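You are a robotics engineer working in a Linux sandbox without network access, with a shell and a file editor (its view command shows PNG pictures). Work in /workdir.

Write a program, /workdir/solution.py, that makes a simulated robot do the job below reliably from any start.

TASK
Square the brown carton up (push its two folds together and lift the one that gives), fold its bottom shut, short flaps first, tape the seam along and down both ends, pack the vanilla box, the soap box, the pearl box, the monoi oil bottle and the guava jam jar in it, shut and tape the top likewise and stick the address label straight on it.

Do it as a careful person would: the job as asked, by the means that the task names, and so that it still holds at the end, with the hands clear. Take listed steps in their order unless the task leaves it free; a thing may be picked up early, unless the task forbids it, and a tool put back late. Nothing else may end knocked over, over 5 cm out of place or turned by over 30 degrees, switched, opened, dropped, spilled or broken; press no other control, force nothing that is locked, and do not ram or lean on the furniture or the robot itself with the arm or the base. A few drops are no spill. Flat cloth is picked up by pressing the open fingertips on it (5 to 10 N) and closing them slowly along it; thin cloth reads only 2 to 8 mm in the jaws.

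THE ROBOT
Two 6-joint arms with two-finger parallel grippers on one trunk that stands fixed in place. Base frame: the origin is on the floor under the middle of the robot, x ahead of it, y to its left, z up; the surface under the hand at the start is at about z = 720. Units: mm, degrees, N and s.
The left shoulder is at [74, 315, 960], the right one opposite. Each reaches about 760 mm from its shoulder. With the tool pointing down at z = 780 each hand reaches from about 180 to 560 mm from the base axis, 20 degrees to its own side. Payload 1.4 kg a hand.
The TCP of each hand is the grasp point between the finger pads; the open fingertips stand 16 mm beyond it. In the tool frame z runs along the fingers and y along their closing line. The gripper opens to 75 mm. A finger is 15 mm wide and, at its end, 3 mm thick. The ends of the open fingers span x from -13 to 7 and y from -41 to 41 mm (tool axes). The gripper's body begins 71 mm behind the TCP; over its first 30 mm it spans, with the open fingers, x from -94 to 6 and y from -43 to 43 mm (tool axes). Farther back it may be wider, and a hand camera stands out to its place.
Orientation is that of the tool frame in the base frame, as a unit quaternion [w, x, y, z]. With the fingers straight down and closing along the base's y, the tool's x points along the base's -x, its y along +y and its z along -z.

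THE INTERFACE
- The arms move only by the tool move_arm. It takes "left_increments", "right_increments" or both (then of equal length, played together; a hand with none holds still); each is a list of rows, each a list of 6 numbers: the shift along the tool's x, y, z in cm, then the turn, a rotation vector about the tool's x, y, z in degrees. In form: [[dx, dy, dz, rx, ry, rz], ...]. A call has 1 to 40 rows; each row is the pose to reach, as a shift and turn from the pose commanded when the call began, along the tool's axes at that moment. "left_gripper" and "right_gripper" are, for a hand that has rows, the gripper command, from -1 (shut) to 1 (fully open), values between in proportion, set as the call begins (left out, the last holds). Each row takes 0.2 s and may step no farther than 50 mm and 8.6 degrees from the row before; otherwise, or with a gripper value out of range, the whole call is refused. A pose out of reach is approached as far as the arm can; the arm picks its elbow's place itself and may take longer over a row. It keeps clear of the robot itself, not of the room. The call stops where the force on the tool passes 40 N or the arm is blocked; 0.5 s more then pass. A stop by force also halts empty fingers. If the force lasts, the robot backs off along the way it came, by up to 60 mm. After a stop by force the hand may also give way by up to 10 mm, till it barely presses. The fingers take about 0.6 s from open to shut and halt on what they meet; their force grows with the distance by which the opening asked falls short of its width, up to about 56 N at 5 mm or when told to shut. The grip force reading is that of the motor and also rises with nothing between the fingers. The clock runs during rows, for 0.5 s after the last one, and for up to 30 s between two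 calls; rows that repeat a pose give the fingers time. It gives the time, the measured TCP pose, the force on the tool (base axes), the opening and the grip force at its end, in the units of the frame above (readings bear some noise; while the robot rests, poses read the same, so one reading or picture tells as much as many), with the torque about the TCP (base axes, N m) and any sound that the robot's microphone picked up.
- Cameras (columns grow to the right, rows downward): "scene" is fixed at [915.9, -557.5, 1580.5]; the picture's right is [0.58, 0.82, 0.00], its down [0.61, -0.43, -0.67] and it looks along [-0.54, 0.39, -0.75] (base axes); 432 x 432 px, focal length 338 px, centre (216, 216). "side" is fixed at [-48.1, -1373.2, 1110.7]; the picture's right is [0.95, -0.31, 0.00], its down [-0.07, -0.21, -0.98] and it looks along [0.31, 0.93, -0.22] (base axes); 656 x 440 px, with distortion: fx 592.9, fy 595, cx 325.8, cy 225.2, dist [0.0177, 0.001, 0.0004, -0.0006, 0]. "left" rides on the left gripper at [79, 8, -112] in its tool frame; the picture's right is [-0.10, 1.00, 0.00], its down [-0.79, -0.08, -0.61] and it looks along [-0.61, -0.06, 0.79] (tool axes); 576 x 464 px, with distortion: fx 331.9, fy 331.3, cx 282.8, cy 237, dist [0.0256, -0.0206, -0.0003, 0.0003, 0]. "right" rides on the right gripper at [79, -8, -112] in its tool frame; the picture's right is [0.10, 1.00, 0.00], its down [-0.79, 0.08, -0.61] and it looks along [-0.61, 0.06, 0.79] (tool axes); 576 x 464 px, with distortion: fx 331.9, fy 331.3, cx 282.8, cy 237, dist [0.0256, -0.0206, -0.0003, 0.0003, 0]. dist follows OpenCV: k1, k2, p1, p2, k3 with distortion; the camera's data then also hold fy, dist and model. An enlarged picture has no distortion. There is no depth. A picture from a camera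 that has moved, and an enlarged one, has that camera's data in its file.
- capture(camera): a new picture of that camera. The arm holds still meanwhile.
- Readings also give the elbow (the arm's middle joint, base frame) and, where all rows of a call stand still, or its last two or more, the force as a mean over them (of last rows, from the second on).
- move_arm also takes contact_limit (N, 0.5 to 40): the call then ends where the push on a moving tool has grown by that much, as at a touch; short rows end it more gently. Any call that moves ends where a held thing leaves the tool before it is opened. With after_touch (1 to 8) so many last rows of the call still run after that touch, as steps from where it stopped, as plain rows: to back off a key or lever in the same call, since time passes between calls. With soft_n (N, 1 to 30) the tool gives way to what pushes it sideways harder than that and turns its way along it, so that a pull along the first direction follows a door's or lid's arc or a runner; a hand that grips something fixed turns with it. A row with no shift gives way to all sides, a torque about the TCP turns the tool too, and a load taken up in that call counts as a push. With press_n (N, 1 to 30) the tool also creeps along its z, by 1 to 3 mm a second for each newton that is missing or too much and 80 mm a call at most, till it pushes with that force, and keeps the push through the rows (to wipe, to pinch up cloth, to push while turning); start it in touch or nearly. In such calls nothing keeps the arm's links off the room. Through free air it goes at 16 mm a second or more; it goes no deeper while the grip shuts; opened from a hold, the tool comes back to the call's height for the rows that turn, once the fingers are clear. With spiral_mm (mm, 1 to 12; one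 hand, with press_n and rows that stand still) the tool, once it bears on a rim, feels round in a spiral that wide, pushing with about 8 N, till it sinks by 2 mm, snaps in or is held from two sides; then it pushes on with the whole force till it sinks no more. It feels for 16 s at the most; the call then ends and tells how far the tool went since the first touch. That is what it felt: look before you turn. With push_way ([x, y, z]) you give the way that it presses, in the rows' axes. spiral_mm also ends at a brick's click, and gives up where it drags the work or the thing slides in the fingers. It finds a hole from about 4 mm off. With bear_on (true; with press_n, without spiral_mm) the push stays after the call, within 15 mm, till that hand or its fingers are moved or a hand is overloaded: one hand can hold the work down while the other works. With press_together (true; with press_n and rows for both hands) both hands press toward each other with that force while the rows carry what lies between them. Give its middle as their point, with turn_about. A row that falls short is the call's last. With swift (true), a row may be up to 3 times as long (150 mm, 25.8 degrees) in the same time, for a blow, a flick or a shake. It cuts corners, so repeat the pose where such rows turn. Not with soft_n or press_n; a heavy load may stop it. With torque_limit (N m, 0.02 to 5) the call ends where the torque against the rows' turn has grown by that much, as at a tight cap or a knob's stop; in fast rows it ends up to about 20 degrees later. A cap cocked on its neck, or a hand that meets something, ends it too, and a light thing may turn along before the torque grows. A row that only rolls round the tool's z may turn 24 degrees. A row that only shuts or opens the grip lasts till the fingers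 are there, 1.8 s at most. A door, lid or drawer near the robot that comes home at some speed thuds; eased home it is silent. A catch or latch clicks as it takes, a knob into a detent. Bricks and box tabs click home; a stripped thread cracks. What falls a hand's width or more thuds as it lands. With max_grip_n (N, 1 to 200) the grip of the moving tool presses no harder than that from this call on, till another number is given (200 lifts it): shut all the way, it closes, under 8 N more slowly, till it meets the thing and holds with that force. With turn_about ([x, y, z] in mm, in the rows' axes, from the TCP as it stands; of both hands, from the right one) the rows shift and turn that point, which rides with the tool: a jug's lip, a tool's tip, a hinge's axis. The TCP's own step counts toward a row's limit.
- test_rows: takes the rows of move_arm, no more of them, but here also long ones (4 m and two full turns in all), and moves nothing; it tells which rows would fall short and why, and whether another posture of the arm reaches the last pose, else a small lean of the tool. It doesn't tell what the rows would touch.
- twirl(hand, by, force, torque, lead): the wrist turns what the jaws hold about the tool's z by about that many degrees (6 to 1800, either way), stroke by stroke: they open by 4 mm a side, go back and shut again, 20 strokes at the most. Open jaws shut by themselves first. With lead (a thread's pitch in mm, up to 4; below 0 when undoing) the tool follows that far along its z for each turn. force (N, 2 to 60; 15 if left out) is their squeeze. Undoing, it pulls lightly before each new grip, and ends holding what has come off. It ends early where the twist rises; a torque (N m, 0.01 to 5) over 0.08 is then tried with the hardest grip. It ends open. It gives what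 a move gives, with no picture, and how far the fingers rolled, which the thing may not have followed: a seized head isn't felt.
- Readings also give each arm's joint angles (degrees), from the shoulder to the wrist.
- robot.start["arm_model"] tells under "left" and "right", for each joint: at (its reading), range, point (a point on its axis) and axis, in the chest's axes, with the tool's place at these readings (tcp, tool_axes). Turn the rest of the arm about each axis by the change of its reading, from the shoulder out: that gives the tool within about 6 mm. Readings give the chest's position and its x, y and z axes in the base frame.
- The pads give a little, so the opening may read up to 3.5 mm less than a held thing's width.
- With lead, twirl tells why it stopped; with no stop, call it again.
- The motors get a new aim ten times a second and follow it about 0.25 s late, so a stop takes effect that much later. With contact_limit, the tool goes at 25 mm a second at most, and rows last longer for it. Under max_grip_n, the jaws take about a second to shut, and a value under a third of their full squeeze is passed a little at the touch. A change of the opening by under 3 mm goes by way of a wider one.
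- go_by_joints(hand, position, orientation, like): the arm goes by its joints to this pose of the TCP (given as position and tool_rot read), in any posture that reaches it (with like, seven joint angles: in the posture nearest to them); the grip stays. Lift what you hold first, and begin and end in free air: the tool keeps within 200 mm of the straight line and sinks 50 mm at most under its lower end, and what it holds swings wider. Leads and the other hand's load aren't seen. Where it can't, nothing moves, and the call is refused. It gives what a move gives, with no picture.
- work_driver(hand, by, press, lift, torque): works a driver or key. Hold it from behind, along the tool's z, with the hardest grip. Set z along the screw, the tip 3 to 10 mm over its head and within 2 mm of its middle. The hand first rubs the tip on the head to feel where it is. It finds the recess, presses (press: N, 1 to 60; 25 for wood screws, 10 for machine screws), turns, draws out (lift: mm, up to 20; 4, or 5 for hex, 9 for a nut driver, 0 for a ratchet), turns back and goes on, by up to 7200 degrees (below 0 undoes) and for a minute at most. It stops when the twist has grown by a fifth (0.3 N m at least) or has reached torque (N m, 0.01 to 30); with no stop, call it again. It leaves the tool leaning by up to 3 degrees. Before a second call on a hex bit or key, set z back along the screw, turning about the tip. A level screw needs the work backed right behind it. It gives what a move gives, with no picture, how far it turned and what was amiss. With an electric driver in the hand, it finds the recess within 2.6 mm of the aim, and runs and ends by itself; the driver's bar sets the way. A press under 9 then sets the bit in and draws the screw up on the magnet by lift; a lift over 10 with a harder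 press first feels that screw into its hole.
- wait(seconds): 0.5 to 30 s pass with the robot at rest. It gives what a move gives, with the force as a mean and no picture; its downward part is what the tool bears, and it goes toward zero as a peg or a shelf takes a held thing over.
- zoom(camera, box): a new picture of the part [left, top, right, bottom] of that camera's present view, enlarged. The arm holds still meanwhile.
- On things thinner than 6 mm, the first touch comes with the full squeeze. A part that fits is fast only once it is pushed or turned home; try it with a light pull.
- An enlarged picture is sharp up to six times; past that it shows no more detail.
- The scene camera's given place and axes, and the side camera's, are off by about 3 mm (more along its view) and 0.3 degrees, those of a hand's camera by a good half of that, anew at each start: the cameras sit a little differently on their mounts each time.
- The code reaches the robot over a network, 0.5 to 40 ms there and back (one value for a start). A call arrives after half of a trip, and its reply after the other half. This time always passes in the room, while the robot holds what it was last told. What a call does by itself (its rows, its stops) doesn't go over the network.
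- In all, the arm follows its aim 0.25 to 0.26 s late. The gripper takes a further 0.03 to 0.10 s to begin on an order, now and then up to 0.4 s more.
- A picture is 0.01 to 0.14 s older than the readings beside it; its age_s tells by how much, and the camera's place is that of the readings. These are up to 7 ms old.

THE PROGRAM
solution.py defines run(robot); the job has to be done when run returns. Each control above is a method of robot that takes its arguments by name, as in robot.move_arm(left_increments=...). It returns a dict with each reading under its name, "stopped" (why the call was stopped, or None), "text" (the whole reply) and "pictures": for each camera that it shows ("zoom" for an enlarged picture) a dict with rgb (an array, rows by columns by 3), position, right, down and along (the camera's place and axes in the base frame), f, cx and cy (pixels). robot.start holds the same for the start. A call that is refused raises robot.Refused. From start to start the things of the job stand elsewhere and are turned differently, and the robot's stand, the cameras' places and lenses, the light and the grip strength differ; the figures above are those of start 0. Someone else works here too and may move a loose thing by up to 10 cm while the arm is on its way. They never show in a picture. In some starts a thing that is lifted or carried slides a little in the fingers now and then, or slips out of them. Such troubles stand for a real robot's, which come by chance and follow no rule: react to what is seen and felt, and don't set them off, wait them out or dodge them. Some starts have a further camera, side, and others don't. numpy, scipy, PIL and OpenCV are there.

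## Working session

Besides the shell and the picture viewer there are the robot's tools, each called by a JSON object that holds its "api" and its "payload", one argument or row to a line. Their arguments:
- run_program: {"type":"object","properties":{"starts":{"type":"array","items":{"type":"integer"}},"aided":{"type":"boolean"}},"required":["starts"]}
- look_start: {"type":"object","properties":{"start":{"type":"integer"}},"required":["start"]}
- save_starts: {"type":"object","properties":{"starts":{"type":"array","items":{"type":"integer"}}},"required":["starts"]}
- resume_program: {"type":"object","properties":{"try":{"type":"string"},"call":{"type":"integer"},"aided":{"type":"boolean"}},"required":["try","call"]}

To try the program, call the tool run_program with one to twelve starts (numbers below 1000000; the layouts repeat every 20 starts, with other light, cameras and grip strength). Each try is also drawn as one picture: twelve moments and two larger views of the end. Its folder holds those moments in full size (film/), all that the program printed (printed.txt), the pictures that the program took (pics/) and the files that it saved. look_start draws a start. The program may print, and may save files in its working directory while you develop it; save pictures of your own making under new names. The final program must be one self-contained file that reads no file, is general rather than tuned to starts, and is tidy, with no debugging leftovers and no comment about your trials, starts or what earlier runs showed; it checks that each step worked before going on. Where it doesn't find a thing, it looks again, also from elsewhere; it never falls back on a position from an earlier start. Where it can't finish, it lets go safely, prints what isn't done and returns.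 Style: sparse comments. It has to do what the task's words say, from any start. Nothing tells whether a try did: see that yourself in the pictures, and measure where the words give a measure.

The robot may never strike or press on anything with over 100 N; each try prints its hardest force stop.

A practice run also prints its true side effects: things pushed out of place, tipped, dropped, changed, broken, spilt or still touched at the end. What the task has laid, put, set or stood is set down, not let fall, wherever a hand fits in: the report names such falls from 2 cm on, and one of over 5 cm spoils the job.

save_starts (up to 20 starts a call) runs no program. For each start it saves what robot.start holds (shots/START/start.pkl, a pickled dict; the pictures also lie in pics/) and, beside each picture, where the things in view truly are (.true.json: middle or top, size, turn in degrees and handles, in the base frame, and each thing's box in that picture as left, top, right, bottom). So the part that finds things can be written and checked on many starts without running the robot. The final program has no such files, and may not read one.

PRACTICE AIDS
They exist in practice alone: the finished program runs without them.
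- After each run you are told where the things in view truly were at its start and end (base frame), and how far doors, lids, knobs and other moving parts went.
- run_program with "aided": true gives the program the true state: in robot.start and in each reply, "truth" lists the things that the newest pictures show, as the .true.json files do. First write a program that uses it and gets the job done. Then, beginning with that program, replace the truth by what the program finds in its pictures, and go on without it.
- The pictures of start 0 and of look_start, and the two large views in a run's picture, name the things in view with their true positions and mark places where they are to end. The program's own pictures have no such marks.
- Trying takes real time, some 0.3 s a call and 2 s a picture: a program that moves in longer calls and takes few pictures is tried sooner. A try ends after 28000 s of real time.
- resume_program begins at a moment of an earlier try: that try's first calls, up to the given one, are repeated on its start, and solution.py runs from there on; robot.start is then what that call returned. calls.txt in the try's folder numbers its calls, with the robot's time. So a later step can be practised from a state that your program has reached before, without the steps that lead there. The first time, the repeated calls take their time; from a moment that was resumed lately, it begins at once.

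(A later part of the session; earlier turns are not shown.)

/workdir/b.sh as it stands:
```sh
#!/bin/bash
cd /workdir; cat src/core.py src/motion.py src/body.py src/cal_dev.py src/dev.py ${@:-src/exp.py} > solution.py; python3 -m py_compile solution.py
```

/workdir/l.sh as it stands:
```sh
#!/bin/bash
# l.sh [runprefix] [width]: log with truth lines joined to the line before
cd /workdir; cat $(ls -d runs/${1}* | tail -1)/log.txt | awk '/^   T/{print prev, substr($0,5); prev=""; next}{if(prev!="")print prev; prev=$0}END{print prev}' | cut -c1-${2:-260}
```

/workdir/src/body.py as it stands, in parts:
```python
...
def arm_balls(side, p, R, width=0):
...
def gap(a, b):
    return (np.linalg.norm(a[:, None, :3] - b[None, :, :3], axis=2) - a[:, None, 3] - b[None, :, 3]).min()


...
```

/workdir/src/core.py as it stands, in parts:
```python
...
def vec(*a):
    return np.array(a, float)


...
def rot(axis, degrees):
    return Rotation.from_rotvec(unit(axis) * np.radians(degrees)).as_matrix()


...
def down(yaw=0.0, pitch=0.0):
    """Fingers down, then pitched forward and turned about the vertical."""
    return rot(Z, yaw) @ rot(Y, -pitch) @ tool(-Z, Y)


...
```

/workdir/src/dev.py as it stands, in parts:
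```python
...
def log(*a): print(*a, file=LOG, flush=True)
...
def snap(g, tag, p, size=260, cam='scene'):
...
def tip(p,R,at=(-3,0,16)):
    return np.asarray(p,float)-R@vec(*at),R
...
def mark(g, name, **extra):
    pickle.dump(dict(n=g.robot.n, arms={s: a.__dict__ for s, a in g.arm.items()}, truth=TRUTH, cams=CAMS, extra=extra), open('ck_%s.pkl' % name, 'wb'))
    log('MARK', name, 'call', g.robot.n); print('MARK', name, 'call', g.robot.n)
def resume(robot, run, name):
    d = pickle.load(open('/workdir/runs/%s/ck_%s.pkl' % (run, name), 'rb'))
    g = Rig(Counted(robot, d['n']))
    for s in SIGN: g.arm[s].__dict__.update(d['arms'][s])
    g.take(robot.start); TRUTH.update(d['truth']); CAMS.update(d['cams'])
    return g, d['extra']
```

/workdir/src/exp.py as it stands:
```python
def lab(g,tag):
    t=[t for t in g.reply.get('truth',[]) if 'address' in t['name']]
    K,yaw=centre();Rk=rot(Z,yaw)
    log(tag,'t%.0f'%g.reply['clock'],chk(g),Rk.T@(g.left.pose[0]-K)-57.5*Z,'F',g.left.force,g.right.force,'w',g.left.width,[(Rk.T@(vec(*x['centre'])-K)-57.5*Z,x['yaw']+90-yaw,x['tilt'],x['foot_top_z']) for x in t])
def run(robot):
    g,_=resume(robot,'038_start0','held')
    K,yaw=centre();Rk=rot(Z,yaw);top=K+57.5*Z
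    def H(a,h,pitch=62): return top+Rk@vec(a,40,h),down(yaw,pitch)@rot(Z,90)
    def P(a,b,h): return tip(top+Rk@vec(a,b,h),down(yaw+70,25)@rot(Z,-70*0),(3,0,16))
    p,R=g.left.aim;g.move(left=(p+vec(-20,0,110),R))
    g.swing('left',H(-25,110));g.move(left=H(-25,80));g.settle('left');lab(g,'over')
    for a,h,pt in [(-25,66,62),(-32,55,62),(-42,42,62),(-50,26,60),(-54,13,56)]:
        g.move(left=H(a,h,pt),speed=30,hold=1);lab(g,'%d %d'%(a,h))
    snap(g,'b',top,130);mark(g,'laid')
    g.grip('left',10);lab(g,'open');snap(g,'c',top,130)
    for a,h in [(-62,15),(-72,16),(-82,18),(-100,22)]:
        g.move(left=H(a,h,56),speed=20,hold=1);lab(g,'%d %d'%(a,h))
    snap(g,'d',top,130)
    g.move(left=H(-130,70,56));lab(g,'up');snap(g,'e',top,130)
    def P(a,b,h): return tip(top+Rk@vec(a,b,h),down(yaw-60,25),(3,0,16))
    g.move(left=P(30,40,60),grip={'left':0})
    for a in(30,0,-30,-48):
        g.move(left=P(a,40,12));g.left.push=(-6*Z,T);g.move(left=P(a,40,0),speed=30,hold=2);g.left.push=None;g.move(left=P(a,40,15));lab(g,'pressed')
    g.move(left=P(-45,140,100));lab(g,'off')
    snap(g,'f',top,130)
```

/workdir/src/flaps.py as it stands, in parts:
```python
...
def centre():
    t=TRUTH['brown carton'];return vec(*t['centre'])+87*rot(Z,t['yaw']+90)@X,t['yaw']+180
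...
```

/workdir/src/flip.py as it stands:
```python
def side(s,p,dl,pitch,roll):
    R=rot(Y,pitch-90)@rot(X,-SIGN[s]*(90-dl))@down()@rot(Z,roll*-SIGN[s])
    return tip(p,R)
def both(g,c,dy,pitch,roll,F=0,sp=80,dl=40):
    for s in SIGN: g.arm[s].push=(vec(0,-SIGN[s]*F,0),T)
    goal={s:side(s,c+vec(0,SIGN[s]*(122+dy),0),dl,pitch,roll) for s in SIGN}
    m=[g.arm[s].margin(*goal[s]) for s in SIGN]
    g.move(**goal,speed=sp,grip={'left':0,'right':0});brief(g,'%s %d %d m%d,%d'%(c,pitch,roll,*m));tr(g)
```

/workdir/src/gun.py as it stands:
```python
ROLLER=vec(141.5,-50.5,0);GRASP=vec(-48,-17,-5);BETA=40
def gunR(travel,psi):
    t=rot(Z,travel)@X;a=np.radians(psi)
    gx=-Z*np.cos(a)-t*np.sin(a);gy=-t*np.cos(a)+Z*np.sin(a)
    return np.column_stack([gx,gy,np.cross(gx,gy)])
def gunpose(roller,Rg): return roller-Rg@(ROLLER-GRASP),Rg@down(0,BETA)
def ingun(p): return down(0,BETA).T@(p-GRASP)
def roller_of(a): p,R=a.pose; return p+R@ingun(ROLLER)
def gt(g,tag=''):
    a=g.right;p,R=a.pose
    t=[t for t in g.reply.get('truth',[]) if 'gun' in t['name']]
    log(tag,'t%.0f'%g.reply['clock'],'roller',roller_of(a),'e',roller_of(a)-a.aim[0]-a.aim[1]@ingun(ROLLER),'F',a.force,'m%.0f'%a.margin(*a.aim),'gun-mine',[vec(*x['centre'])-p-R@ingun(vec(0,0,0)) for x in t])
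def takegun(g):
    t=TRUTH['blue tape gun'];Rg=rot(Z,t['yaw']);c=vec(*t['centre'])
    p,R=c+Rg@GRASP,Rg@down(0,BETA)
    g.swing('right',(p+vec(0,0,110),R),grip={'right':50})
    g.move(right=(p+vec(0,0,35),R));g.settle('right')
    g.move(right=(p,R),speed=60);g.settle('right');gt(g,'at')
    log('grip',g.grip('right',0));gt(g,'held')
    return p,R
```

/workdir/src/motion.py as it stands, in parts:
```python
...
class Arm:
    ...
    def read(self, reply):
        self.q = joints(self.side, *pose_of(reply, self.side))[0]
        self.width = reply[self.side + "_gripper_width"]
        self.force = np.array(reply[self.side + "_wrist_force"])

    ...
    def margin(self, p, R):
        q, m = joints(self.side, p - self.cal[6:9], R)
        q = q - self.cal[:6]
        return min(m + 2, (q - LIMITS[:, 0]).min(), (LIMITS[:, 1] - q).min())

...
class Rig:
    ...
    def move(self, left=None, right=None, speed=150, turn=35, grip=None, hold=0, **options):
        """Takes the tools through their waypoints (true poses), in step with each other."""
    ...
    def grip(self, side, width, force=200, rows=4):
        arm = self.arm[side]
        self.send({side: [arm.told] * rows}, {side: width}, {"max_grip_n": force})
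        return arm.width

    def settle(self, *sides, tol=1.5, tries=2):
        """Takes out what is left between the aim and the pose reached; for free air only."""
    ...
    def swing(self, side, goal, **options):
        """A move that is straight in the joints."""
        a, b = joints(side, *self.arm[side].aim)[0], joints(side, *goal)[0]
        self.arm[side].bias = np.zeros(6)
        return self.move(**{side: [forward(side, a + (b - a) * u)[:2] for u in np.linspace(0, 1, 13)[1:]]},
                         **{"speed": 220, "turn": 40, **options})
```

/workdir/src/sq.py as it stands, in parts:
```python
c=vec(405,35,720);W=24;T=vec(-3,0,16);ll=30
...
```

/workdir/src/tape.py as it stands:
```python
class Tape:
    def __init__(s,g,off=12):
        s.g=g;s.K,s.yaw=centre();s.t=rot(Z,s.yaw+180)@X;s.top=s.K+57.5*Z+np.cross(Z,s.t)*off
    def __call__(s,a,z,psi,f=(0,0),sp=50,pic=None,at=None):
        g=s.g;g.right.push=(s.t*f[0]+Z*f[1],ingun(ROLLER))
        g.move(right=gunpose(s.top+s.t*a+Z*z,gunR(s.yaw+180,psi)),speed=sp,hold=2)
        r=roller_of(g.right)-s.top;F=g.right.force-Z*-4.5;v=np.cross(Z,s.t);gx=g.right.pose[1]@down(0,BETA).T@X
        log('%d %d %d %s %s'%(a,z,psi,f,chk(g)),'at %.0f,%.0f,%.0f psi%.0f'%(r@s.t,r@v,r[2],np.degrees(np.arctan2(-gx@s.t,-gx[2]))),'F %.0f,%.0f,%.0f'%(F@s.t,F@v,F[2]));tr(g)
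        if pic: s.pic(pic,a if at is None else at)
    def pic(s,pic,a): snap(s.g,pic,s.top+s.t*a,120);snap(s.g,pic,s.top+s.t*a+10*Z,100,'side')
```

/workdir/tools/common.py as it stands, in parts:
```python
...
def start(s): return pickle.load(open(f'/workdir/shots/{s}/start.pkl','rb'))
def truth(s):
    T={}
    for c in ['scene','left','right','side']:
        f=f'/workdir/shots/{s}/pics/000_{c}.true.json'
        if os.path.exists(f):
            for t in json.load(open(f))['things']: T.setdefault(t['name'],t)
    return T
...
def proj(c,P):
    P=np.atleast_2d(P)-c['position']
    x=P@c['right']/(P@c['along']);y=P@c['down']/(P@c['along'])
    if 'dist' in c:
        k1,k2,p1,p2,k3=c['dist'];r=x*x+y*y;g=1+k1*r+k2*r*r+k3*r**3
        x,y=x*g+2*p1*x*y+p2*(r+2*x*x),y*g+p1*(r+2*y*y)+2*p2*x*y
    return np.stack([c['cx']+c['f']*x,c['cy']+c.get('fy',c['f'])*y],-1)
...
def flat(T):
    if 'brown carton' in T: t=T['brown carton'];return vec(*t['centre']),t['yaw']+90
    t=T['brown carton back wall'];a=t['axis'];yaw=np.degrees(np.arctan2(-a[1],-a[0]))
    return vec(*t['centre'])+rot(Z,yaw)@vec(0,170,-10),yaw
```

{"api": "resume_program", "payload": {
  "try": "038_start0",
  "call": 210,
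  "aided": true
}}

```text
start 0: the program ran to its end; ended at 398 s after 34 calls; force stops 0; side effects: gift label is still touched; picture: runs/040_start0/film.png
truly, at the start (base frame, mm): brown carton middle [405.0, 35.0, 722.0], turned -90.0 degrees; vanilla box middle [488.0, -574.0, 733.0], turned 179.0 degrees; brown carton inside top [355.0, 35.0, 808.0], turned -90.0 degrees; soap box middle [349.0, 301.0, 734.0], turned -39.0 degrees; pearl box middle [313.0, 402.0, 737.0], turned 36.0 degrees; monoi oil bottle middle [242.0, 315.0, 759.0], turned 64.0 degrees; guava jam jar middle [444.0, 419.0, 753.0], turned -56.0 degrees; address label middle [565.0, 295.0, 795.0], turned -90.0 degrees; brown carton back bottom flap middle [306.0, -135.0, 732.0], turned to 0.0 degrees (shut 90.0, open 0.0); brown carton front bottom flap middle [306.0, 35.0, 722.0], turned to 0.0 degrees (shut 90.0, open 0.0); brown carton right bottom flap middle [310.0, -170.0, 725.0], turned to -0.0 degrees (shut 90.0, open 0.0); brown carton left bottom flap middle [310.0, 70.0, 729.0], turned to 0.0 degrees (shut 90.0, open 0.0); brown carton back wall middle [405.0, -135.0, 732.0], turned to 178.0 degrees (shut 90.0, open 0.0); brown carton right wall middle [405.0, -170.0, 725.0], turned to 2.0 degrees (shut 90.0, open 0.0); brown carton left wall middle [405.0, 70.0, 729.0], turned to 2.0 degrees (shut 90.0, open 0.0); brown carton back top flap middle [504.0, -135.0, 732.0], turned to 0.0 degrees (shut 90.0, open 0.0)
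truly, at the end (base frame, mm): brown carton middle [250.0, 14.0, 861.0], turned -130.0 degrees; vanilla box middle [488.0, -574.0, 733.0], turned 179.0 degrees; brown carton inside top [316.0, -42.0, 911.0], turned -130.0 degrees; soap box middle [349.0, 301.0, 734.0], turned -39.0 degrees; pearl box middle [313.0, 402.0, 737.0], turned 36.0 degrees; monoi oil bottle middle [242.0, 315.0, 759.0], turned 64.0 degrees; guava jam jar middle [444.0, 419.0, 753.0], turned -56.0 degrees; address label middle [334.0, 129.0, 979.0], turned -39.0 degrees; brown carton left bottom flap middle [364.0, 16.0, 913.0], turned to 89.7 degrees (shut 90.0, open 0.0); brown carton front bottom flap middle [282.0, -14.0, 917.0], turned to 89.7 degrees (shut 90.0, open 0.0); brown carton left wall middle [393.0, 48.0, 861.0], turned to 87.8 degrees (shut 90.0, open 0.0); brown carton right bottom flap middle [264.0, -105.0, 913.0], turned to 89.7 degrees (shut 90.0, open 0.0); brown carton right wall middle [235.0, -137.0, 861.0], turned to 87.8 degrees (shut 90.0, open 0.0); brown carton back bottom flap middle [345.0, -75.0, 917.0], turned to 89.8 degrees (shut 90.0, open 0.0); brown carton back wall middle [378.0, -103.0, 861.0], turned to 92.2 degrees (shut 90.0, open 0.0); brown carton left top flap middle [393.0, 48.0, 767.0], turned to -0.0 degrees (shut 90.0, open 0.0)
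truly, parts that move: brown carton back bottom flap turns from 90 (shut) to 0 (open) degrees: 0 at the start, 0 to 90 on the way, 89.8 at the end; brown carton front bottom flap turns from 90 (shut) to 0 (open) degrees: 0 at the start, 0 to 89.8 on the way, 89.7 at the end; brown carton right bottom flap turns from 90 (shut) to 0 (open) degrees: -0 at the start, -0 to 89.8 on the way, 89.7 at the end; brown carton left bottom flap turns from 90 (shut) to 0 (open) degrees: 0 at the start, 0 to 89.8 on the way, 89.7 at the end; brown carton back wall turns from 90 (shut) to 0 (open) degrees: 178 at the start, 92.1 to 178 on the way, 92.2 at the end; brown carton right wall turns from 90 (shut) to 0 (open) degrees: 2 at the start, 2 to 87.9 on the way, 87.8 at the end; brown carton left wall turns from 90 (shut) to 0 (open) degrees: 2 at the start, 2 to 87.8 on the way, 87.8 at the end; brown carton back top flap turns from 90 (shut) to 0 (open) degrees: 0 at the start, 0 to 2.3 on the way, 2.3 at the end
MARK laid call 220
```

```bash
cd /workdir; ./l.sh | grep -v '^   truth'; python3 tools/m.py last 's*.jpg' 5 360
```

```text
over t366 m27,27 g114 [-24.8  39.7  80.5] F [ 0.2  3.1 -1. ] [ 0.7  0.5 -0.3] w 0.3 [(array([13.6, 40.5, 47.5]), 1.0, 40, [931.0, 1000.0])]
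-25 66 t368 m27,27 g114 [-23.4  39.9  67.9] F [0.6 0.3 1.2] [ 0.8 -0.1  0.4] w 0.3 [(array([14.9, 41.1, 34.5]), 1.0, 39, [919.0, 987.0])]
-32 55 t369 m26,27 g111 [-29.1  40.8  55.3] F [ 0.3 -0.9  0.4] [-0.4 -0.5 -0.3] w 0.3 [(array([15.6, 42.9, 28.5]), 1.0, 30, [919.0, 974.0])]
-42 42 t370 m26,27 g110 [-39.2  38.4  42.6] F [ 0.1 -0.6  1.2] [ 0.7 -0.8  0. ] w 0.3 [(array([ 8.6, 41.5, 21.5]), 1.0, 22, [919.0, 961.0])]
-50 26 t372 m28,27 g111 [-46.9  39.5  27.2] F [ 0.9 -1.   0. ] [ 1.1 -0.1  0. ] w 0.3 [(array([ 2.6, 42.8, 13.5]), 1.0, 9, [919.0, 946.0])]
-54 13 t373 m32,27 g112 [-48.5  39.3  20.6] F [-1.1  0.7  1.4] [-0.7  0.5 -1.1] w 0.3 [(array([ 0. , 41.7, 10.5]), 1.0, 1, [919.0, 940.0])]
MARK laid call 220
open t375 m32,27 g112 [-45.9  40.7  18.6] F [-0.8  0.7  1.4] [ 0.9  0.7 -0.1] w 10.2 [(array([ 1.7, 43.2,  7.5]), 1.0, 2, [919.0, 933.0])]
-62 15 t376 m32,27 g110 [-52.4  39.9  18.6] F [ 0.1  2.1 -0.9] [-0.2 -0.9 -0.2] w 10.3 [(array([-3.3, 44.1,  7.5]), 2.0, 9, [919.0, 933.0])]
-72 16 t377 m32,27 g109 [-63.5  39.1  20.4] F [0.4 0.9 0. ] [ 0.9 -0.3 -0.6] w 10.3 [(array([-14.6,  45.5,   8.5]), 5.0, 11, [919.0, 935.0])]
-82 18 t379 m31,27 g108 [-74.2  39.9  21.1] F [0.7 2.3 0.1] [ 0.9 -0.6 -0.5] w 10.3 [(array([-25.2,  48.6,   8.5]), 7.0, 11, [919.0, 936.0])]
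-100 22 t380 m29,27 g109 [-91.3  38.8  23.7] F [ 0.6  3.6 -0.6] [-0.2  0.2  0.5] w 10.3 [(array([-42.8,  50.4,   9.5]), 10.0, 12, [919.0, 938.0])]
up t381 m12,27 g94 [-79.6  44.4  67.8] F [ 0.2  4.4 -1.2] [ 0.5 -0.1  0.1] w 10.3 [(array([-51.1,  58.2,  31.5]), 18.0, 88, [919.0, 981.0])]
pressed t387 m42,27 g273 [137.2 -29.8  22.9] F [-0.1  0.4 -1.6] [-0.7  0.1  0.7] w 0.3 [(array([136.3, -27.1, -30.5]), 3.0, 90, [830.0, 945.0])]
pressed t390 m43,27 g256 [111.4 -12.4  24.9] F [ 2.4 -0.5  0.1] [-0.2  0.2  0.1] w 0.3 [(array([113.9,  -9.6, -29.5]), 4.0, 87, [832.0, 946.0])]
pressed t393 m45,27 g242 [89.1 -0.9 27.2] F [ 0.1 -0.7 -1.1] [ 1.8 -0.6 -0.9] w 0.3 [(array([ 92.6,   2.1, -27.5]), 4.0, 87, [834.0, 949.0])]
pressed t396 m45,27 g234 [78.1  4.1 27.9] F [ 2.  -0.5 -1.2] [ 0.9 -0.1  0.2] w 0.3 [(array([ 84.3,   6.8, -26.5]), 5.0, 84, [834.0, 949.0])]
off t398 m28,27 g327 [111.9  93.5 114.8] F [ 1.7 -2.1  0.6] [ 0.3  1.  -0.2] w 0.3 [(array([110.2,  96.1,  60.5]), 3.0, 89, [921.0, 1037.0])]
/workdir/runs/040_start0 5 (360, 1800, 3)
```

View /workdir/view/a.png

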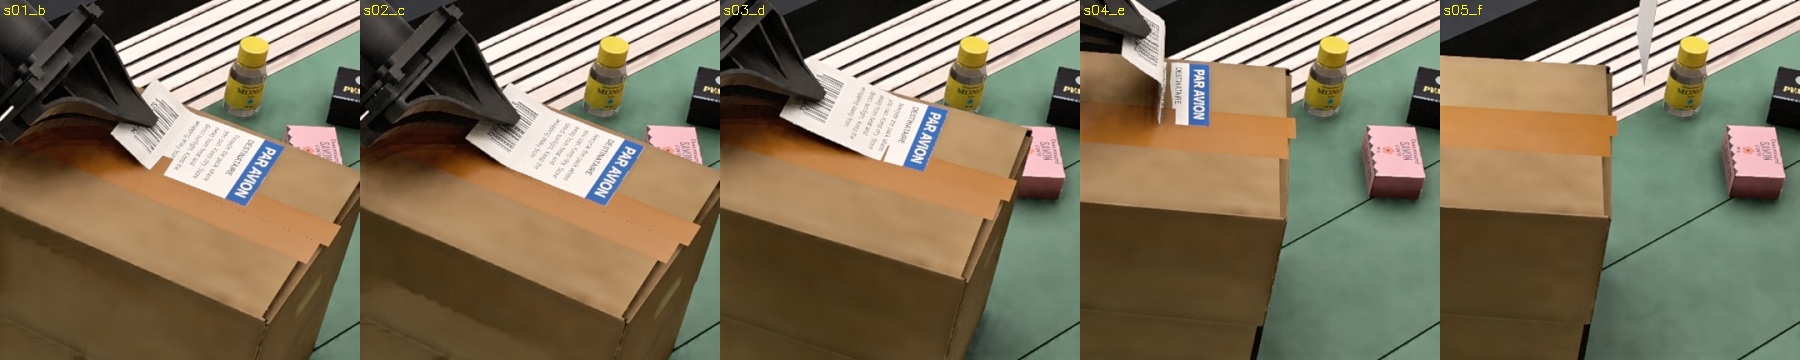

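```bash
cd /workdir
python3 - <<'E'
s=open('src/exp.py').read()
a=s.index("def run(robot)")
s=s[:a]+'''def run(robot):
    g,_=resume(robot,'040_start0','laid')
    K,yaw=centre();Rk=rot(Z,yaw);top=K+57.5*Z
    def H(a,h,pitch=56,b=40): return top+Rk@vec(a,b,h),down(yaw,pitch)@rot(Z,90)
    lb=np.vstack([arm_balls('left',*H(a,16),10) for a in(-54,-85)])
    best=(-1e9,)
    for d in range(-40,130,15):
      for lean in(0,10,20,30,40):
        for r in range(-90,150,20):
            R=rot(Z,d)@rot(Y,-lean)@rot(Z,-d)@down(r);P=tip(top+Rk@vec(10,40,0),R)
            m=g.right.margin(*P)
            if m>8:
                gp=gap(lb,arm_balls('right',*P));sc=min(gp,70)+min(m,20)-lean*.3
                if sc>best[0]: best=(sc,d,lean,r,m,gp,R)
    log(best[:-1]);R=best[-1]
    def P(a,b,h): return tip(top+Rk@vec(a,b,h),R)
    g.swing('right',P(10,-60,70),grip={'right':0});g.move(right=[P(10,40,40),P(10,40,12)]);g.settle('right')
    g.right.push=(-8*Z,T);g.move(right=P(10,40,0),speed=30,hold=3);lab(g,'press');mark(g,'press')
    g.grip('left',10);lab(g,'open');snap(g,'c',top,130)
    for a,h in [(-62,15),(-70,16),(-80,18),(-90,20),(-105,22)]:
        g.move(left=H(a,h,56),speed=20,hold=1);lab(g,'%d %d'%(a,h))
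    snap(g,'d',top,130)
    g.move(left=H(-110,70,56,100));lab(g,'up');snap(g,'e',top,130)
'''
open('src/exp.py','w').write(s)
E
./b.sh src/sq.py src/gun.py src/flip.py src/flaps.py src/tape.py src/exp.py
```

```text
(no output)
```

{"api": "resume_program", "payload": {
  "try": "040_start0",
  "call": 220,
  "aided": true
}}

```text
start 0: the program ran to its end; ended at 391 s after 15 calls; force stops 0; side effects: gift label is still touched; picture: runs/041_start0/film.png
truly, at the start (base frame, mm): brown carton middle [405.0, 35.0, 722.0], turned -90.0 degrees; vanilla box middle [488.0, -574.0, 733.0], turned 179.0 degrees; brown carton inside top [355.0, 35.0, 808.0], turned -90.0 degrees; soap box middle [349.0, 301.0, 734.0], turned -39.0 degrees; pearl box middle [313.0, 402.0, 737.0], turned 36.0 degrees; monoi oil bottle middle [242.0, 315.0, 759.0], turned 64.0 degrees; guava jam jar middle [444.0, 419.0, 753.0], turned -56.0 degrees; address label middle [565.0, 295.0, 795.0], turned -90.0 degrees; brown carton back bottom flap middle [306.0, -135.0, 732.0], turned to 0.0 degrees (shut 90.0, open 0.0); brown carton front bottom flap middle [306.0, 35.0, 722.0], turned to 0.0 degrees (shut 90.0, open 0.0); brown carton right bottom flap middle [310.0, -170.0, 725.0], turned to -0.0 degrees (shut 90.0, open 0.0); brown carton left bottom flap middle [310.0, 70.0, 729.0], turned to 0.0 degrees (shut 90.0, open 0.0); brown carton back wall middle [405.0, -135.0, 732.0], turned to 178.0 degrees (shut 90.0, open 0.0); brown carton right wall middle [405.0, -170.0, 725.0], turned to 2.0 degrees (shut 90.0, open 0.0); brown carton left wall middle [405.0, 70.0, 729.0], turned to 2.0 degrees (shut 90.0, open 0.0); brown carton back top flap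 middle [504.0, -135.0, 732.0], turned to 0.0 degrees (shut 90.0, open 0.0)
truly, at the end (base frame, mm): brown carton middle [396.0, 92.0, 861.0], turned -158.0 degrees; vanilla box middle [488.0, -574.0, 733.0], turned 179.0 degrees; brown carton inside top [428.0, 11.0, 911.0], turned -158.0 degrees; soap box middle [349.0, 301.0, 734.0], turned -39.0 degrees; pearl box middle [313.0, 402.0, 737.0], turned 36.0 degrees; monoi oil bottle middle [242.0, 315.0, 759.0], turned 64.0 degrees; guava jam jar middle [444.0, 419.0, 753.0], turned -56.0 degrees; address label middle [414.0, 51.0, 921.0], turned -67.0 degrees; brown carton front bottom flap middle [412.0, 52.0, 917.0], turned to 89.8 degrees (shut 90.0, open 0.0); brown carton back bottom flap middle [439.0, -32.0, 917.0], turned to 89.8 degrees (shut 90.0, open 0.0); brown carton left bottom flap middle [498.0, 41.0, 913.0], turned to 89.7 degrees (shut 90.0, open 0.0); brown carton right bottom flap middle [353.0, -21.0, 913.0], turned to 89.7 degrees (shut 90.0, open 0.0); brown carton left wall middle [539.0, 55.0, 861.0], turned to 87.8 degrees (shut 90.0, open 0.0); brown carton back wall middle [455.0, -72.0, 861.0], turned to 92.2 degrees (shut 90.0, open 0.0); brown carton right wall middle [312.0, -35.0, 861.0], turned to 87.8 degrees (shut 90.0, open 0.0); brown carton front top flap middle [396.0, 91.0, 763.0], turned to 1.1 degrees (shut 90.0, open 0.0)
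truly, parts that move: brown carton back bottom flap turns from 90 (shut) to 0 (open) degrees: 0 at the start, 0 to 90 on the way, 89.8 at the end; brown carton front bottom flap turns from 90 (shut) to 0 (open) degrees: 0 at the start, 0 to 89.8 on the way, 89.8 at the end; brown carton right bottom flap turns from 90 (shut) to 0 (open) degrees: -0 at the start, -0 to 89.8 on the way, 89.7 at the end; brown carton left bottom flap turns from 90 (shut) to 0 (open) degrees: 0 at the start, 0 to 89.8 on the way, 89.7 at the end; brown carton back wall turns from 90 (shut) to 0 (open) degrees: 178 at the start, 92.1 to 178 on the way, 92.2 at the end; brown carton right wall turns from 90 (shut) to 0 (open) degrees: 2 at the start, 2 to 87.9 on the way, 87.8 at the end; brown carton left wall turns from 90 (shut) to 0 (open) degrees: 2 at the start, 2 to 87.8 on the way, 87.8 at the end; brown carton back top flap turns from 90 (shut) to 0 (open) degrees: 0 at the start, 0 to 0 on the way, 0 at the end
MARK press call 225
```

```bash
cd /workdir; ./l.sh | grep -v '^   truth'; python3 tools/m.py last 's*.jpg' 5 360
```

```text
(np.float64(42.84231952949238), 110, 30, -70, np.float64(18.05226918074669), np.float64(33.79005034874569))
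press t383 m32,18 g35 [-44.8  40.   20.1] F [ 0.9 -0.2  2.2] [-2.3  0.2 16.1] w 0.3 [(array([ 3.6, 42.4, 10.5]), 1.0, 0, [919.0, 939.0])]
MARK press call 225
open t384 m32,18 g35 [-45.   39.9  18.3] F [0.  0.3 1.2] [-2.2 -0.2 15. ] w 10.1 [(array([ 1.3, 42.2,  7.5]), 1.0, 0, [919.0, 933.0])]
-62 15 t386 m32,18 g45 [-58.4  38.7  18.6] F [0.2 1.8 0.3] [-2.2  0.1 15.6] w 10.2 [(array([ 1.3, 42.2,  4.5]), 1.0, 0, [919.0, 927.0])]
-70 16 t387 m32,18 g43 [-66.   38.2  19.2] F [-0.7  1.9 -0.3] [-3.2  0.2 15.8] w 10.2 [(array([ 1.3, 42.2,  3.5]), 1.0, 0, [919.0, 925.0])]
-80 18 t388 m31,18 g35 [-76.5  38.6  20.9] F [0.5 2.1 0.1] [-2.3  0.8 16.2] w 10.2 [(array([ 1.3, 42.2,  3.5]), 1.0, 0, [919.0, 924.0])]
  ! 389.3 ['left hand out of reach, approached as far as the arm can: row 2 (row 2: the arm would meet the other arm; short by 4.0 mm and 0.0 degrees)']
-90 20 t389 m31,18 g33 [-78.9  38.1  21.2] F [-0.4  2.5  0.6] [-2.8  0.3 16.2] w 10.2 [(array([ 1.3, 42.2,  3.5]), 1.0, 0, [919.0, 924.0])]
  ! 390.1 ['left hand out of reach, approached as far as the arm can: row 1 (row 1: the arm would meet the other arm; short by 4.0 mm and 0.0 degrees)']
-105 22 t390 m31,18 g33 [-78.7  38.   21.6] F [-0.7  1.5 -0.9] [-3.1 -0.5 16.3] w 10.2 [(array([ 1.3, 42.2,  2.5]), 1.0, 0, [919.0, 924.0])]
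up t391 m21,18 g45 [-110.5   99.4   66. ] F [ 0.7 -2.4 -0.1] [-3.1 -0.5 16.4] w 10.2 [(array([ 1.3, 42.2,  2.5]), 1.0, 0, [919.0, 924.0])]
/workdir/runs/041_start0 3 (360, 1800, 3)
```

View /workdir/view/a.png

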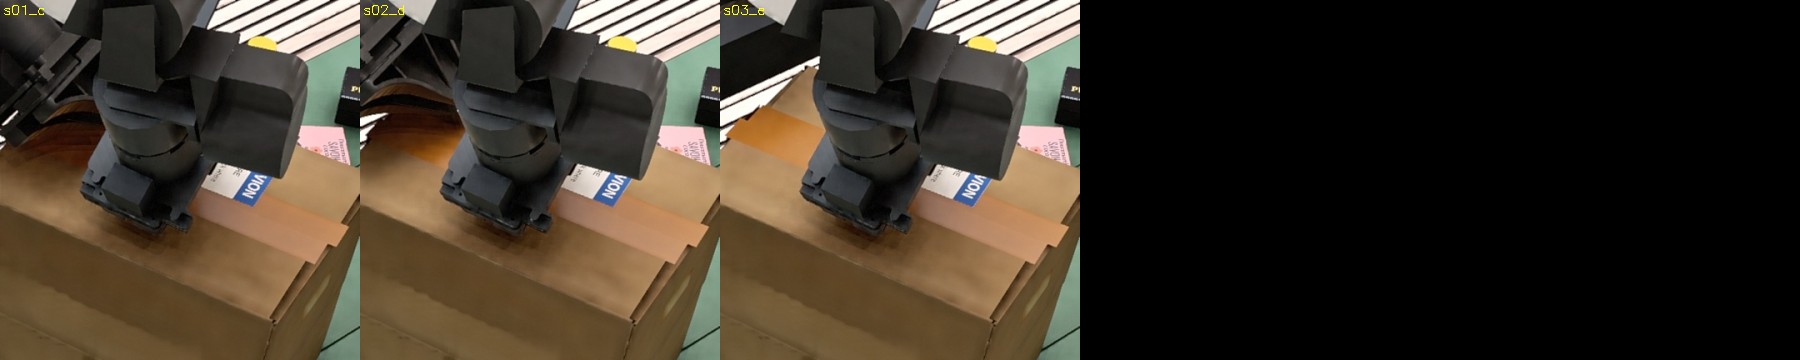

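```bash
cd /workdir
for r in 014 021 022 026 028 030 032 034; do echo "### $r"; awk '/^def run\(robot\)/{p=1} p' runs/${r}_start0/solution.py; done
```

```text
### 014
def run(robot):
    g=devrig(robot,0)
    square(g); mark(g,'sq')
    sh=TRUTH['brown carton']['centre'][1]-35-3
    for th in range(100,161,15): go(g,th,np.interp(th,[100,130],[6,2]),sh,False,H=2)
    snap(g,'top',c+vec(0,-50,60),300)
    g.take(robot.wait(seconds=3));tr(g)
    for th in range(145,29,-15): go(g,th,2 if th>70 else 0,sh,False)
    snap(g,'rel',c+vec(0,-50,60),300)
### 021
def run(robot):
    g,_=resume(robot,'014_start0','sq')
    sh=-102
    for th in (100,118,135): go(g,th,np.interp(th,[100,130],[6,3]),sh,False,H=2)
    g.take(robot.wait(seconds=30));g.robot.n+=1;tr(g)
    g.right.push=None
    g.move(right=[V(th,30,sh,0,12) for th in (125,110,100,90)]+[V(90,30,sh,-40,30)],speed=80);tr(g)
    mark(g,'set')
    cc=vec(*TRUTH['brown carton']['centre']);cc[2]=807
    def both(dy,z,pitch,roll,F=0,dx=0,sp=80):
        for s in SIGN: g.arm[s].push=(vec(0,-SIGN[s]*F,0),T)
        g.move(**{s:side(s,cc+vec(dx,SIGN[s]*(122+dy),z),40,pitch,roll) for s in SIGN},speed=sp,grip={'left':0,'right':0});brief(g,'%d %d %d'%(z,pitch,roll));tr(g)
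    both(30,130,70,0,sp=150)
    both(15,0,70,0);g.settle('left','right');both(0,0,70,0);both(0,0,70,0,7)
    both(0,70,70,0,7)
    both(0,80,100,0,7)
    both(0,80,70,0,7)
    both(0,80,70,30,7)
    both(0,80,70,60,7)
    snap(g,'a',cc,300,'side')
    both(0,80,70,0,7)
    both(0,80,70,-30,7)
    both(0,80,70,0,7)
### 022
def run(robot):
    g,_=resume(robot,'021_start0','set')
    cc=vec(*TRUTH['brown carton']['centre']);cc[2]=807
    both(g,cc+130*Z,30,60,-30,sp=150)
    both(g,cc,15,60,-30);g.settle('left','right');both(g,cc,0,60,-30);both(g,cc,0,60,-30,7)
    both(g,cc+60*Z,0,60,-30,7)
    c=vec(400,0,900)
    both(g,c,0,70,-15,7)
    both(g,c,0,80,15,7)
    both(g,c,0,90,52,7)
    c[2]=863
    both(g,c,0,90,52,7,sp=40)
    both(g,c,0,90,52,0);both(g,c,25,90,52,0)
    both(g,c+160*Z,50,90,0,0,dl=60)
    snap(g,'a',c,300,'side');snap(g,'a',c,250)
    mark(g,'up')
### 026
def run(robot):
    g,_=resume(robot,'022_start0','up')
    for s in SIGN: g.arm[s].push=None
    sgo(g,[0],gap=25);g.settle('left','right')
    sgo(g,[0],gap=0)
    for th in (15,40,65,90): sgo(g,[th-10,th],F=5)
    for s in SIGN:
        sgo(g,[100,115,130,145,155],F=3,sides=[s]);g.take(g.robot.wait(seconds=6));tr(g)
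        sgo(g,[130,110,102],'back',F=4,sides=[s])
    sgo(g,[80,70,50,20],'back',gap=10)
    g.move(left=tip(vec(330,280,1030),down(-30,20)),right=tip(C+vec(-30,-130,180),down(90,30)))
    K,yaw=centre()
    def pinch(K,yaw,dz=0): return K+rot(Z,yaw)@vec(0,87,126+dz),down(yaw,30)
    g.move(right=pinch(K,yaw,50),grip={'right':50});g.settle('right');g.move(right=pinch(K,yaw));g.grip('right',0,25);tr(g)
    K2=vec(440,-50,861)
    g.move(right=[pinch(K,yaw,20)]+[pinch(K+(K2-K)*u,yaw+(20-yaw)*u,20) for u in (.25,.5,.75,1)],speed=80);log(chk(g));tr(g)
    g.move(right=pinch(K2,20,-1),speed=40);g.grip('right',50);tr(g)
    g.move(right=[pinch(K2,20,50),(lflap('right',K2,20,0,gap=25)[0][0]+70*Z,lflap('right',K2,20,0)[0][1])])
    K,yaw=centre()
    g.move(**{s:(lflap(s,K,yaw,0,gap=25)[0][0]+60*Z,lflap(s,K,yaw,0)[0][1]) for s in SIGN},grip={'left':0,'right':0},max_grip_n=200)
    lgo(g,K,yaw,[0],gap=20);g.settle('left','right');lgo(g,K,yaw,[0])
    for th in (10,30,50,70,90): lgo(g,K,yaw,[th-5,th],F=6)
    snap(g,'a',K+80*Z,300,'side')
    g.take(g.robot.wait(seconds=20));tr(g)
    lgo(g,K,yaw,[80,70,60,50,40,30],'back')
    g.take(g.robot.wait(seconds=3));tr(g)
    mark(g,'long')
    snap(g,'a',K,250)
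### 028
def run(robot):
    g,_=resume(robot,'026_start0','long')
    g.left.push=g.right.push=None
    g.move(**{s:(a.aim[0]+vec(0,0,60),a.aim[1]) for s,a in g.arm.items()});tr(g)
    K,yaw=centre()
    g.move(left=lflap('left',K,yaw,15,gap=10,r=130)[0],right=lflap('right',K,yaw,0,gap=30,r=120)[0])
    g.move(left=lflap('left',K,yaw,25,gap=10,r=72)[0],right=lflap('right',K,yaw,0,gap=25,r=70)[0])
    g.move(right=lflap('right',K,yaw,0,gap=8,r=-5)[0]);g.settle('left','right');tr(g)
    lfold(g,K,yaw,'left',[45,60,75,90],0)
    g.right.push=None;g.left.push=(-12*Z,T);K,yaw=centre()
    g.move(left=g.left.aim,right=[lflap('right',K,yaw,0,gap=20,r=0)[0],lflap('right',K,yaw,0,gap=10,r=72)[0]]);tr(g)
    lfold(g,K,yaw,'right',[5,15,30,45,60,75,90],12)
    g.take(g.robot.wait(seconds=20));tr(g)
    K,yaw=centre()
    lgo(g,K,yaw,[80,70,60,50,40,30],'back',gap=5)
    K,yaw=centre()
    g.move(right=tip(vec(400,-300,1020),down(0,20)),grip={'right':50})
    g.move(left=straddle(K,yaw,-60,90),grip={'left':75});g.settle('left');tr(g)
    g.move(left=straddle(K,yaw,-60,35),speed=60);tr(g)
    g.left.push=(vec(0,0,-12),T)
    g.move(left=straddle(K,yaw,-60,0),speed=40,hold=2);brief(g,'held '+chk(g));tr(g)
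    p,R=takegun(g)
    g.right.load=(vec(0,0,4.2),ingun(vec(20,0,0)))
    g.move(right=(p+vec(0,0,250),R),speed=100);gt(g,'up')
    K,yaw=centre();t=rot(Z,yaw+180)@X
    g.swing('right',gunpose(K-t*110+Z*110,gunR(yaw+180,40)),speed=120,turn=25);gt(g,'over '+chk(g));tr(g)
    mark(g,'gun')
    snap(g,'a',K+100*Z,300,'side');snap(g,'a',K+100*Z,300)
### 030
def run(robot):
    g,_=resume(robot,'028_start0','gun')
    K,yaw=centre();t=rot(Z,yaw+180)@X;top=K+57.5*Z
    def roll(a,z,psi,f=(0,0),sp=50,pic=None):
        g.right.push=(t*f[0]+Z*f[1],ingun(ROLLER))
        g.move(right=gunpose(top+t*a+Z*z,gunR(yaw+180,psi)),speed=sp,hold=2);gt(g,'%d %d %d %s %s'%(a,z,psi,f,chk(g)));tr(g)
        if pic: snap(g,pic,top+t*-70,110);snap(g,pic,top+t*-70+20*Z,70,'side')
    roll(-150,75,35)
    g.left.push=None
    g.move(left=straddle(K,yaw,-60,45));g.move(left=straddle(K,yaw,-98,45));g.settle('left')
    g.left.push=(vec(0,0,-12),T)
    g.move(left=straddle(K,yaw,-98,0),speed=40,hold=2);brief(g,'held '+chk(g));tr(g)
    mark(g,'gun')
    roll(-105,30,30);g.settle('right');roll(-105,14,30);roll(-105,14,30,(0,-10),pic='on')
    roll(-80,14,30,(2,-10),pic='r1')
    roll(-40,14,30,(2,-10),pic='r2')
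    mark(g,'laid')
    roll(-20,40,30,pic='lift')
### 032
def run(robot):
    g,_=resume(robot,'030_start0','gun')
    roll=Tape(g);K,yaw=roll.K,roll.yaw
    g.left.push=(vec(0,0,-16),T);g.move(left=straddle(K,yaw,-98,-2))
    roll(-155,20,32);roll(-155,-35,27);g.settle('right')
    roll(-138,-35,27,(5,0));roll(-138,-35,27,(8,0))
    roll(-138,-10,27,(8,2));roll(-136,15,29,(4,2));roll(-128,24,30,(1,1));roll(-112,22,32,(2,0),pic='edge',at=-100)
    roll(-108,14,34,(2,-9));roll(-80,14,34,(2,-9));roll(-45,14,30,(2,-9),pic='top',at=-80)
    g.left.push=None
    g.move(left=[straddle(K,yaw,-110,50),tip(vec(280,260,1000),down(0,30))]);tr(g)
    mark(g,'started')
    roll(0,14,33,(2,-9));roll(50,14,33,(2,-9));roll(105,14,33,(2,-9),pic='end',at=0)
    mark(g,'end')
    roll(105,25,33,(0,0));roll(150,20,33,(0,0),pic='over',at=100)
### 034
def run(robot):
    g,_=resume(robot,'032_start0','end')
    roll=Tape(g);K,yaw=roll.K,roll.yaw;t=roll.t
    hp=lambda h:tip(K+rot(Z,yaw)@vec(20,45,57.5+h),rot(Z,yaw-90)@down(0,40))
    g.move(left=hp(40),grip={'left':0});g.move(left=hp(3),speed=60);g.left.push=(-8*Z,T);g.move(left=hp(0),speed=50,hold=1);brief(g,chk(g))
    roll(118,14,35,(0,-4));roll(125,22,38);roll(150,15,42);roll(150,-8,45)
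    g.left.push=(-8*Z+3*t,T);g.move(left=hp(0))
    roll(138,-8,45,(-3,0));roll(138,-28,48,(-3,0));roll(138,-50,52,(-3,0),pic='wall',at=120)
    mark(g,'wall')
    g.left.push=(-8*Z,T);g.move(left=hp(0))
    roll(155,-50,48);roll(165,-55,35,pic='a',at=120);roll(170,-55,20,pic='b',at=120);roll(180,-60,5,pic='c',at=120)
```

```bash
cd /workdir; cat > tools/t7.py <<'E'
exec(open('tools/common.py').read())
def col(c,P):
    u=np.round(proj(c,P)-.5).astype(int);H,W=c['rgb'].shape[:2];ok=(u[:,0]>=0)&(u[:,0]<W)&(u[:,1]>=0)&(u[:,1]<H)&((np.atleast_2d(P)-c['position'])@c['along']>0)
    if ok.sum()<1: return '      -       '
    m=np.median(c['rgb'][u[ok,1],u[ok,0]],0);h=cv2.cvtColor(np.float32([[m/255]]),cv2.COLOR_RGB2HSV)[0,0]
    return 'h%3d s%2d v%3d'%(h[0],h[1]*99,h[2]*255)
rng=np.random.default_rng(0)
for s in range(20):
    P=start(s)['pictures'];T=truth(s);o,yw=flat(T);R=rot(Z,yw)
    C=o+np.c_[rng.uniform(-130,130,50),rng.uniform(-280,110,50),np.full(50,10)]@R.T
    G=o+np.c_[rng.uniform(-100,100,50),rng.uniform(140,420,50),np.full(50,-2)]@R.T
    F=np.c_[rng.uniform(150,o[0]-230,50),rng.uniform(-400,400,50),np.full(50,720)]
    print(s,'carton',*[col(P[c],C) for c in('scene','right')],'| table',*[col(P[c],G) for c in('scene','left')],'| soap',col(P['scene'],vec(*T['soap box']['centre'])+rng.uniform(-14,14,(20,3))),'| van',col(P['scene'],vec(*T['vanilla box']['centre'])+rng.uniform(-10,10,(20,3))),'| cap',col(P['scene'],vec(*T['monoi oil bottle']['centre'])+35*Z),'lid',col(P['scene'],vec(*T['guava jam jar']['centre'])+33*Z))
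E
python3 tools/t7.py
```

```text
0 carton h 29 s54 v143 h 33 s45 v146 | table h138 s24 v105 h146 s31 v 74 | soap h352 s32 v232 | van h 38 s 9 v255 | cap h 46 s55 v245 lid h 41 s60 v125Traceback (most recent call last):
  File "/workdir/tools/t7.py", line 12, in <module>
    F=np.c_[rng.uniform(150,o[0]-230,50),rng.uniform(-400,400,50),np.full(50,720)]
            ~~~~~~~~~~~^^^^^^^^^^^^^^^^^
  File "numpy/random/_generator.pyx", line 1098, in numpy.random._generator.Generator.uniform
  File "numpy/random/_common.pyx", line 635, in numpy.random._common.cont
  File "numpy/random/_common.pyx", line 433, in numpy.random._common.check_constraint
ValueError: high - low < 0
```

```bash
cd /workdir; sed -i '/F=np.c_/d' tools/t7.py; python3 tools/t7.py
```

```text
0 carton h 29 s54 v143 h 33 s45 v146 | table h138 s24 v105 h146 s31 v 74 | soap h351 s29 v224 | van h 37 s 9 v255 | cap h 46 s55 v245 lid h 41 s60 v125
1 carton h 35 s46 v125 h 35 s44 v135 | table h148 s31 v 77 h147 s33 v 83 | soap h348 s28 v210 | van h 47 s 5 v237 | cap h 53 s77 v209 lid h 35 s86 v 88
2 carton h 29 s53 v127 h 36 s44 v155 | table h145 s25 v 97 h147 s31 v109 | soap h343 s20 v225 | van h 17 s11 v230 | cap h 49 s56 v224 lid h 47 s57 v206
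3 carton h 33 s40 v155 h 31 s39 v167 | table h163 s33 v117 h 37 s20 v 71 | soap h333 s31 v204 | van h 93 s 8 v101 | cap h 53 s70 v235 lid h 47 s60 v193
4 carton h 31 s48 v157 h 39 s34 v162 | table h151 s25 v122 h166 s33 v113 | soap h338 s21 v230 | van h 43 s 8 v254 | cap h 50 s55 v249 lid h 50 s51 v230
5 carton h 35 s47 v131 h 35 s39 v135 | table h152 s30 v 91 h161 s33 v 94 | soap h348 s34 v 92 | van h 33 s 3 v249 | cap h 52 s49 v240 lid h 52 s50 v209
6 carton h 40 s38 v126 h 42 s40 v144 | table h165 s37 v100 h140 s36 v108 | soap h297 s11 v181 | van h165 s 3 v253 | cap h 57 s67 v205 lid h 37 s82 v111
7 carton h 34 s49 v125 h 36 s46 v145 | table h143 s31 v 94 h150 s30 v 75 | soap h348 s31 v212 | van h 48 s 7 v213 | cap h 53 s71 v210 lid h 45 s68 v163
8 carton h 38 s36 v166 h 38 s36 v127 | table h169 s37 v139 h162 s19 v 71 | soap h332 s28 v226 | van h 29 s 0 v255 | cap h 59 s59 v255 lid h 45 s65 v152
9 carton h 38 s36 v128 h 38 s37 v129 | table h175 s35 v115 h167 s33 v124 | soap h324 s20 v221 | van h182 s 5 v253 | cap h 57 s45 v224 lid h 57 s36 v252
10 carton h 31 s52 v131 h 32 s50 v191 | table h116 s19 v 90 h145 s28 v126 | soap h  0 s45 v 73 | van h 40 s11 v207 | cap h 43 s91 v140 lid h 38 s76 v 72
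11 carton h 37 s43 v122 h 35 s41 v118 | table h153 s38 v 88 h156 s28 v116 | soap h347 s36 v191 | van h168 s 3 v251 | cap h 35 s98 v 32 lid h 33 s84 v127
12 carton h 36 s39 v129 h 35 s41 v144 | table h171 s34 v104 h167 s39 v 94 | soap h318 s15 v174 | van h147 s 2 v220 | cap h 54 s38 v234 lid h 56 s37 v206
13 carton h 32 s43 v144 h 29 s49 v129 | table h166 s32 v 95 h166 s27 v 95 | soap h347 s34 v216 | van h217 s23 v 33 | cap h 52 s63 v253 lid h 38 s75 v 88
14 carton h 29 s53 v139 h 30 s53 v135 | table h134 s25 v 92 h135 s25 v108 | soap h351 s32 v215 | van h 51 s 7 v229 | cap h 49 s59 v247 lid h 30 s86 v123
15 carton h 34 s42 v133 h 39 s35 v117 | table h157 s38 v109 h176 s33 v105 | soap h348 s36 v211 | van h188 s 1 v254 | cap h 49 s63 v214 lid h 37 s76 v102
16 carton h 37 s39 v129 h 37 s39 v172 | table h156 s35 v 92 h154 s24 v152 | soap h336 s28 v140 | van h168 s 4 v231 | cap h 55 s62 v209 lid h 38 s82 v104
17 carton h 37 s42 v146 h 40 s35 v139 | table h159 s32 v121 h155 s35 v101 | soap h349 s19 v212 | van h 65 s 6 v226 | cap h 53 s44 v229 lid h 52 s52 v214
18 carton h 31 s41 v131 h 37 s36 v113 | table h159 s36 v 66 h217 s31 v 29 | soap h345 s41 v180 | van h355 s 3 v213 | cap h 46 s47 v176 lid h149 s23 v102
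19 carton h 30 s48 v139 h 28 s44 v164 | table h141 s25 v 84 h158 s28 v119 | soap h347 s36 v204 | van h 35 s 9 v226 | cap h 48 s93 v 17 lid h 37 s73 v103
```

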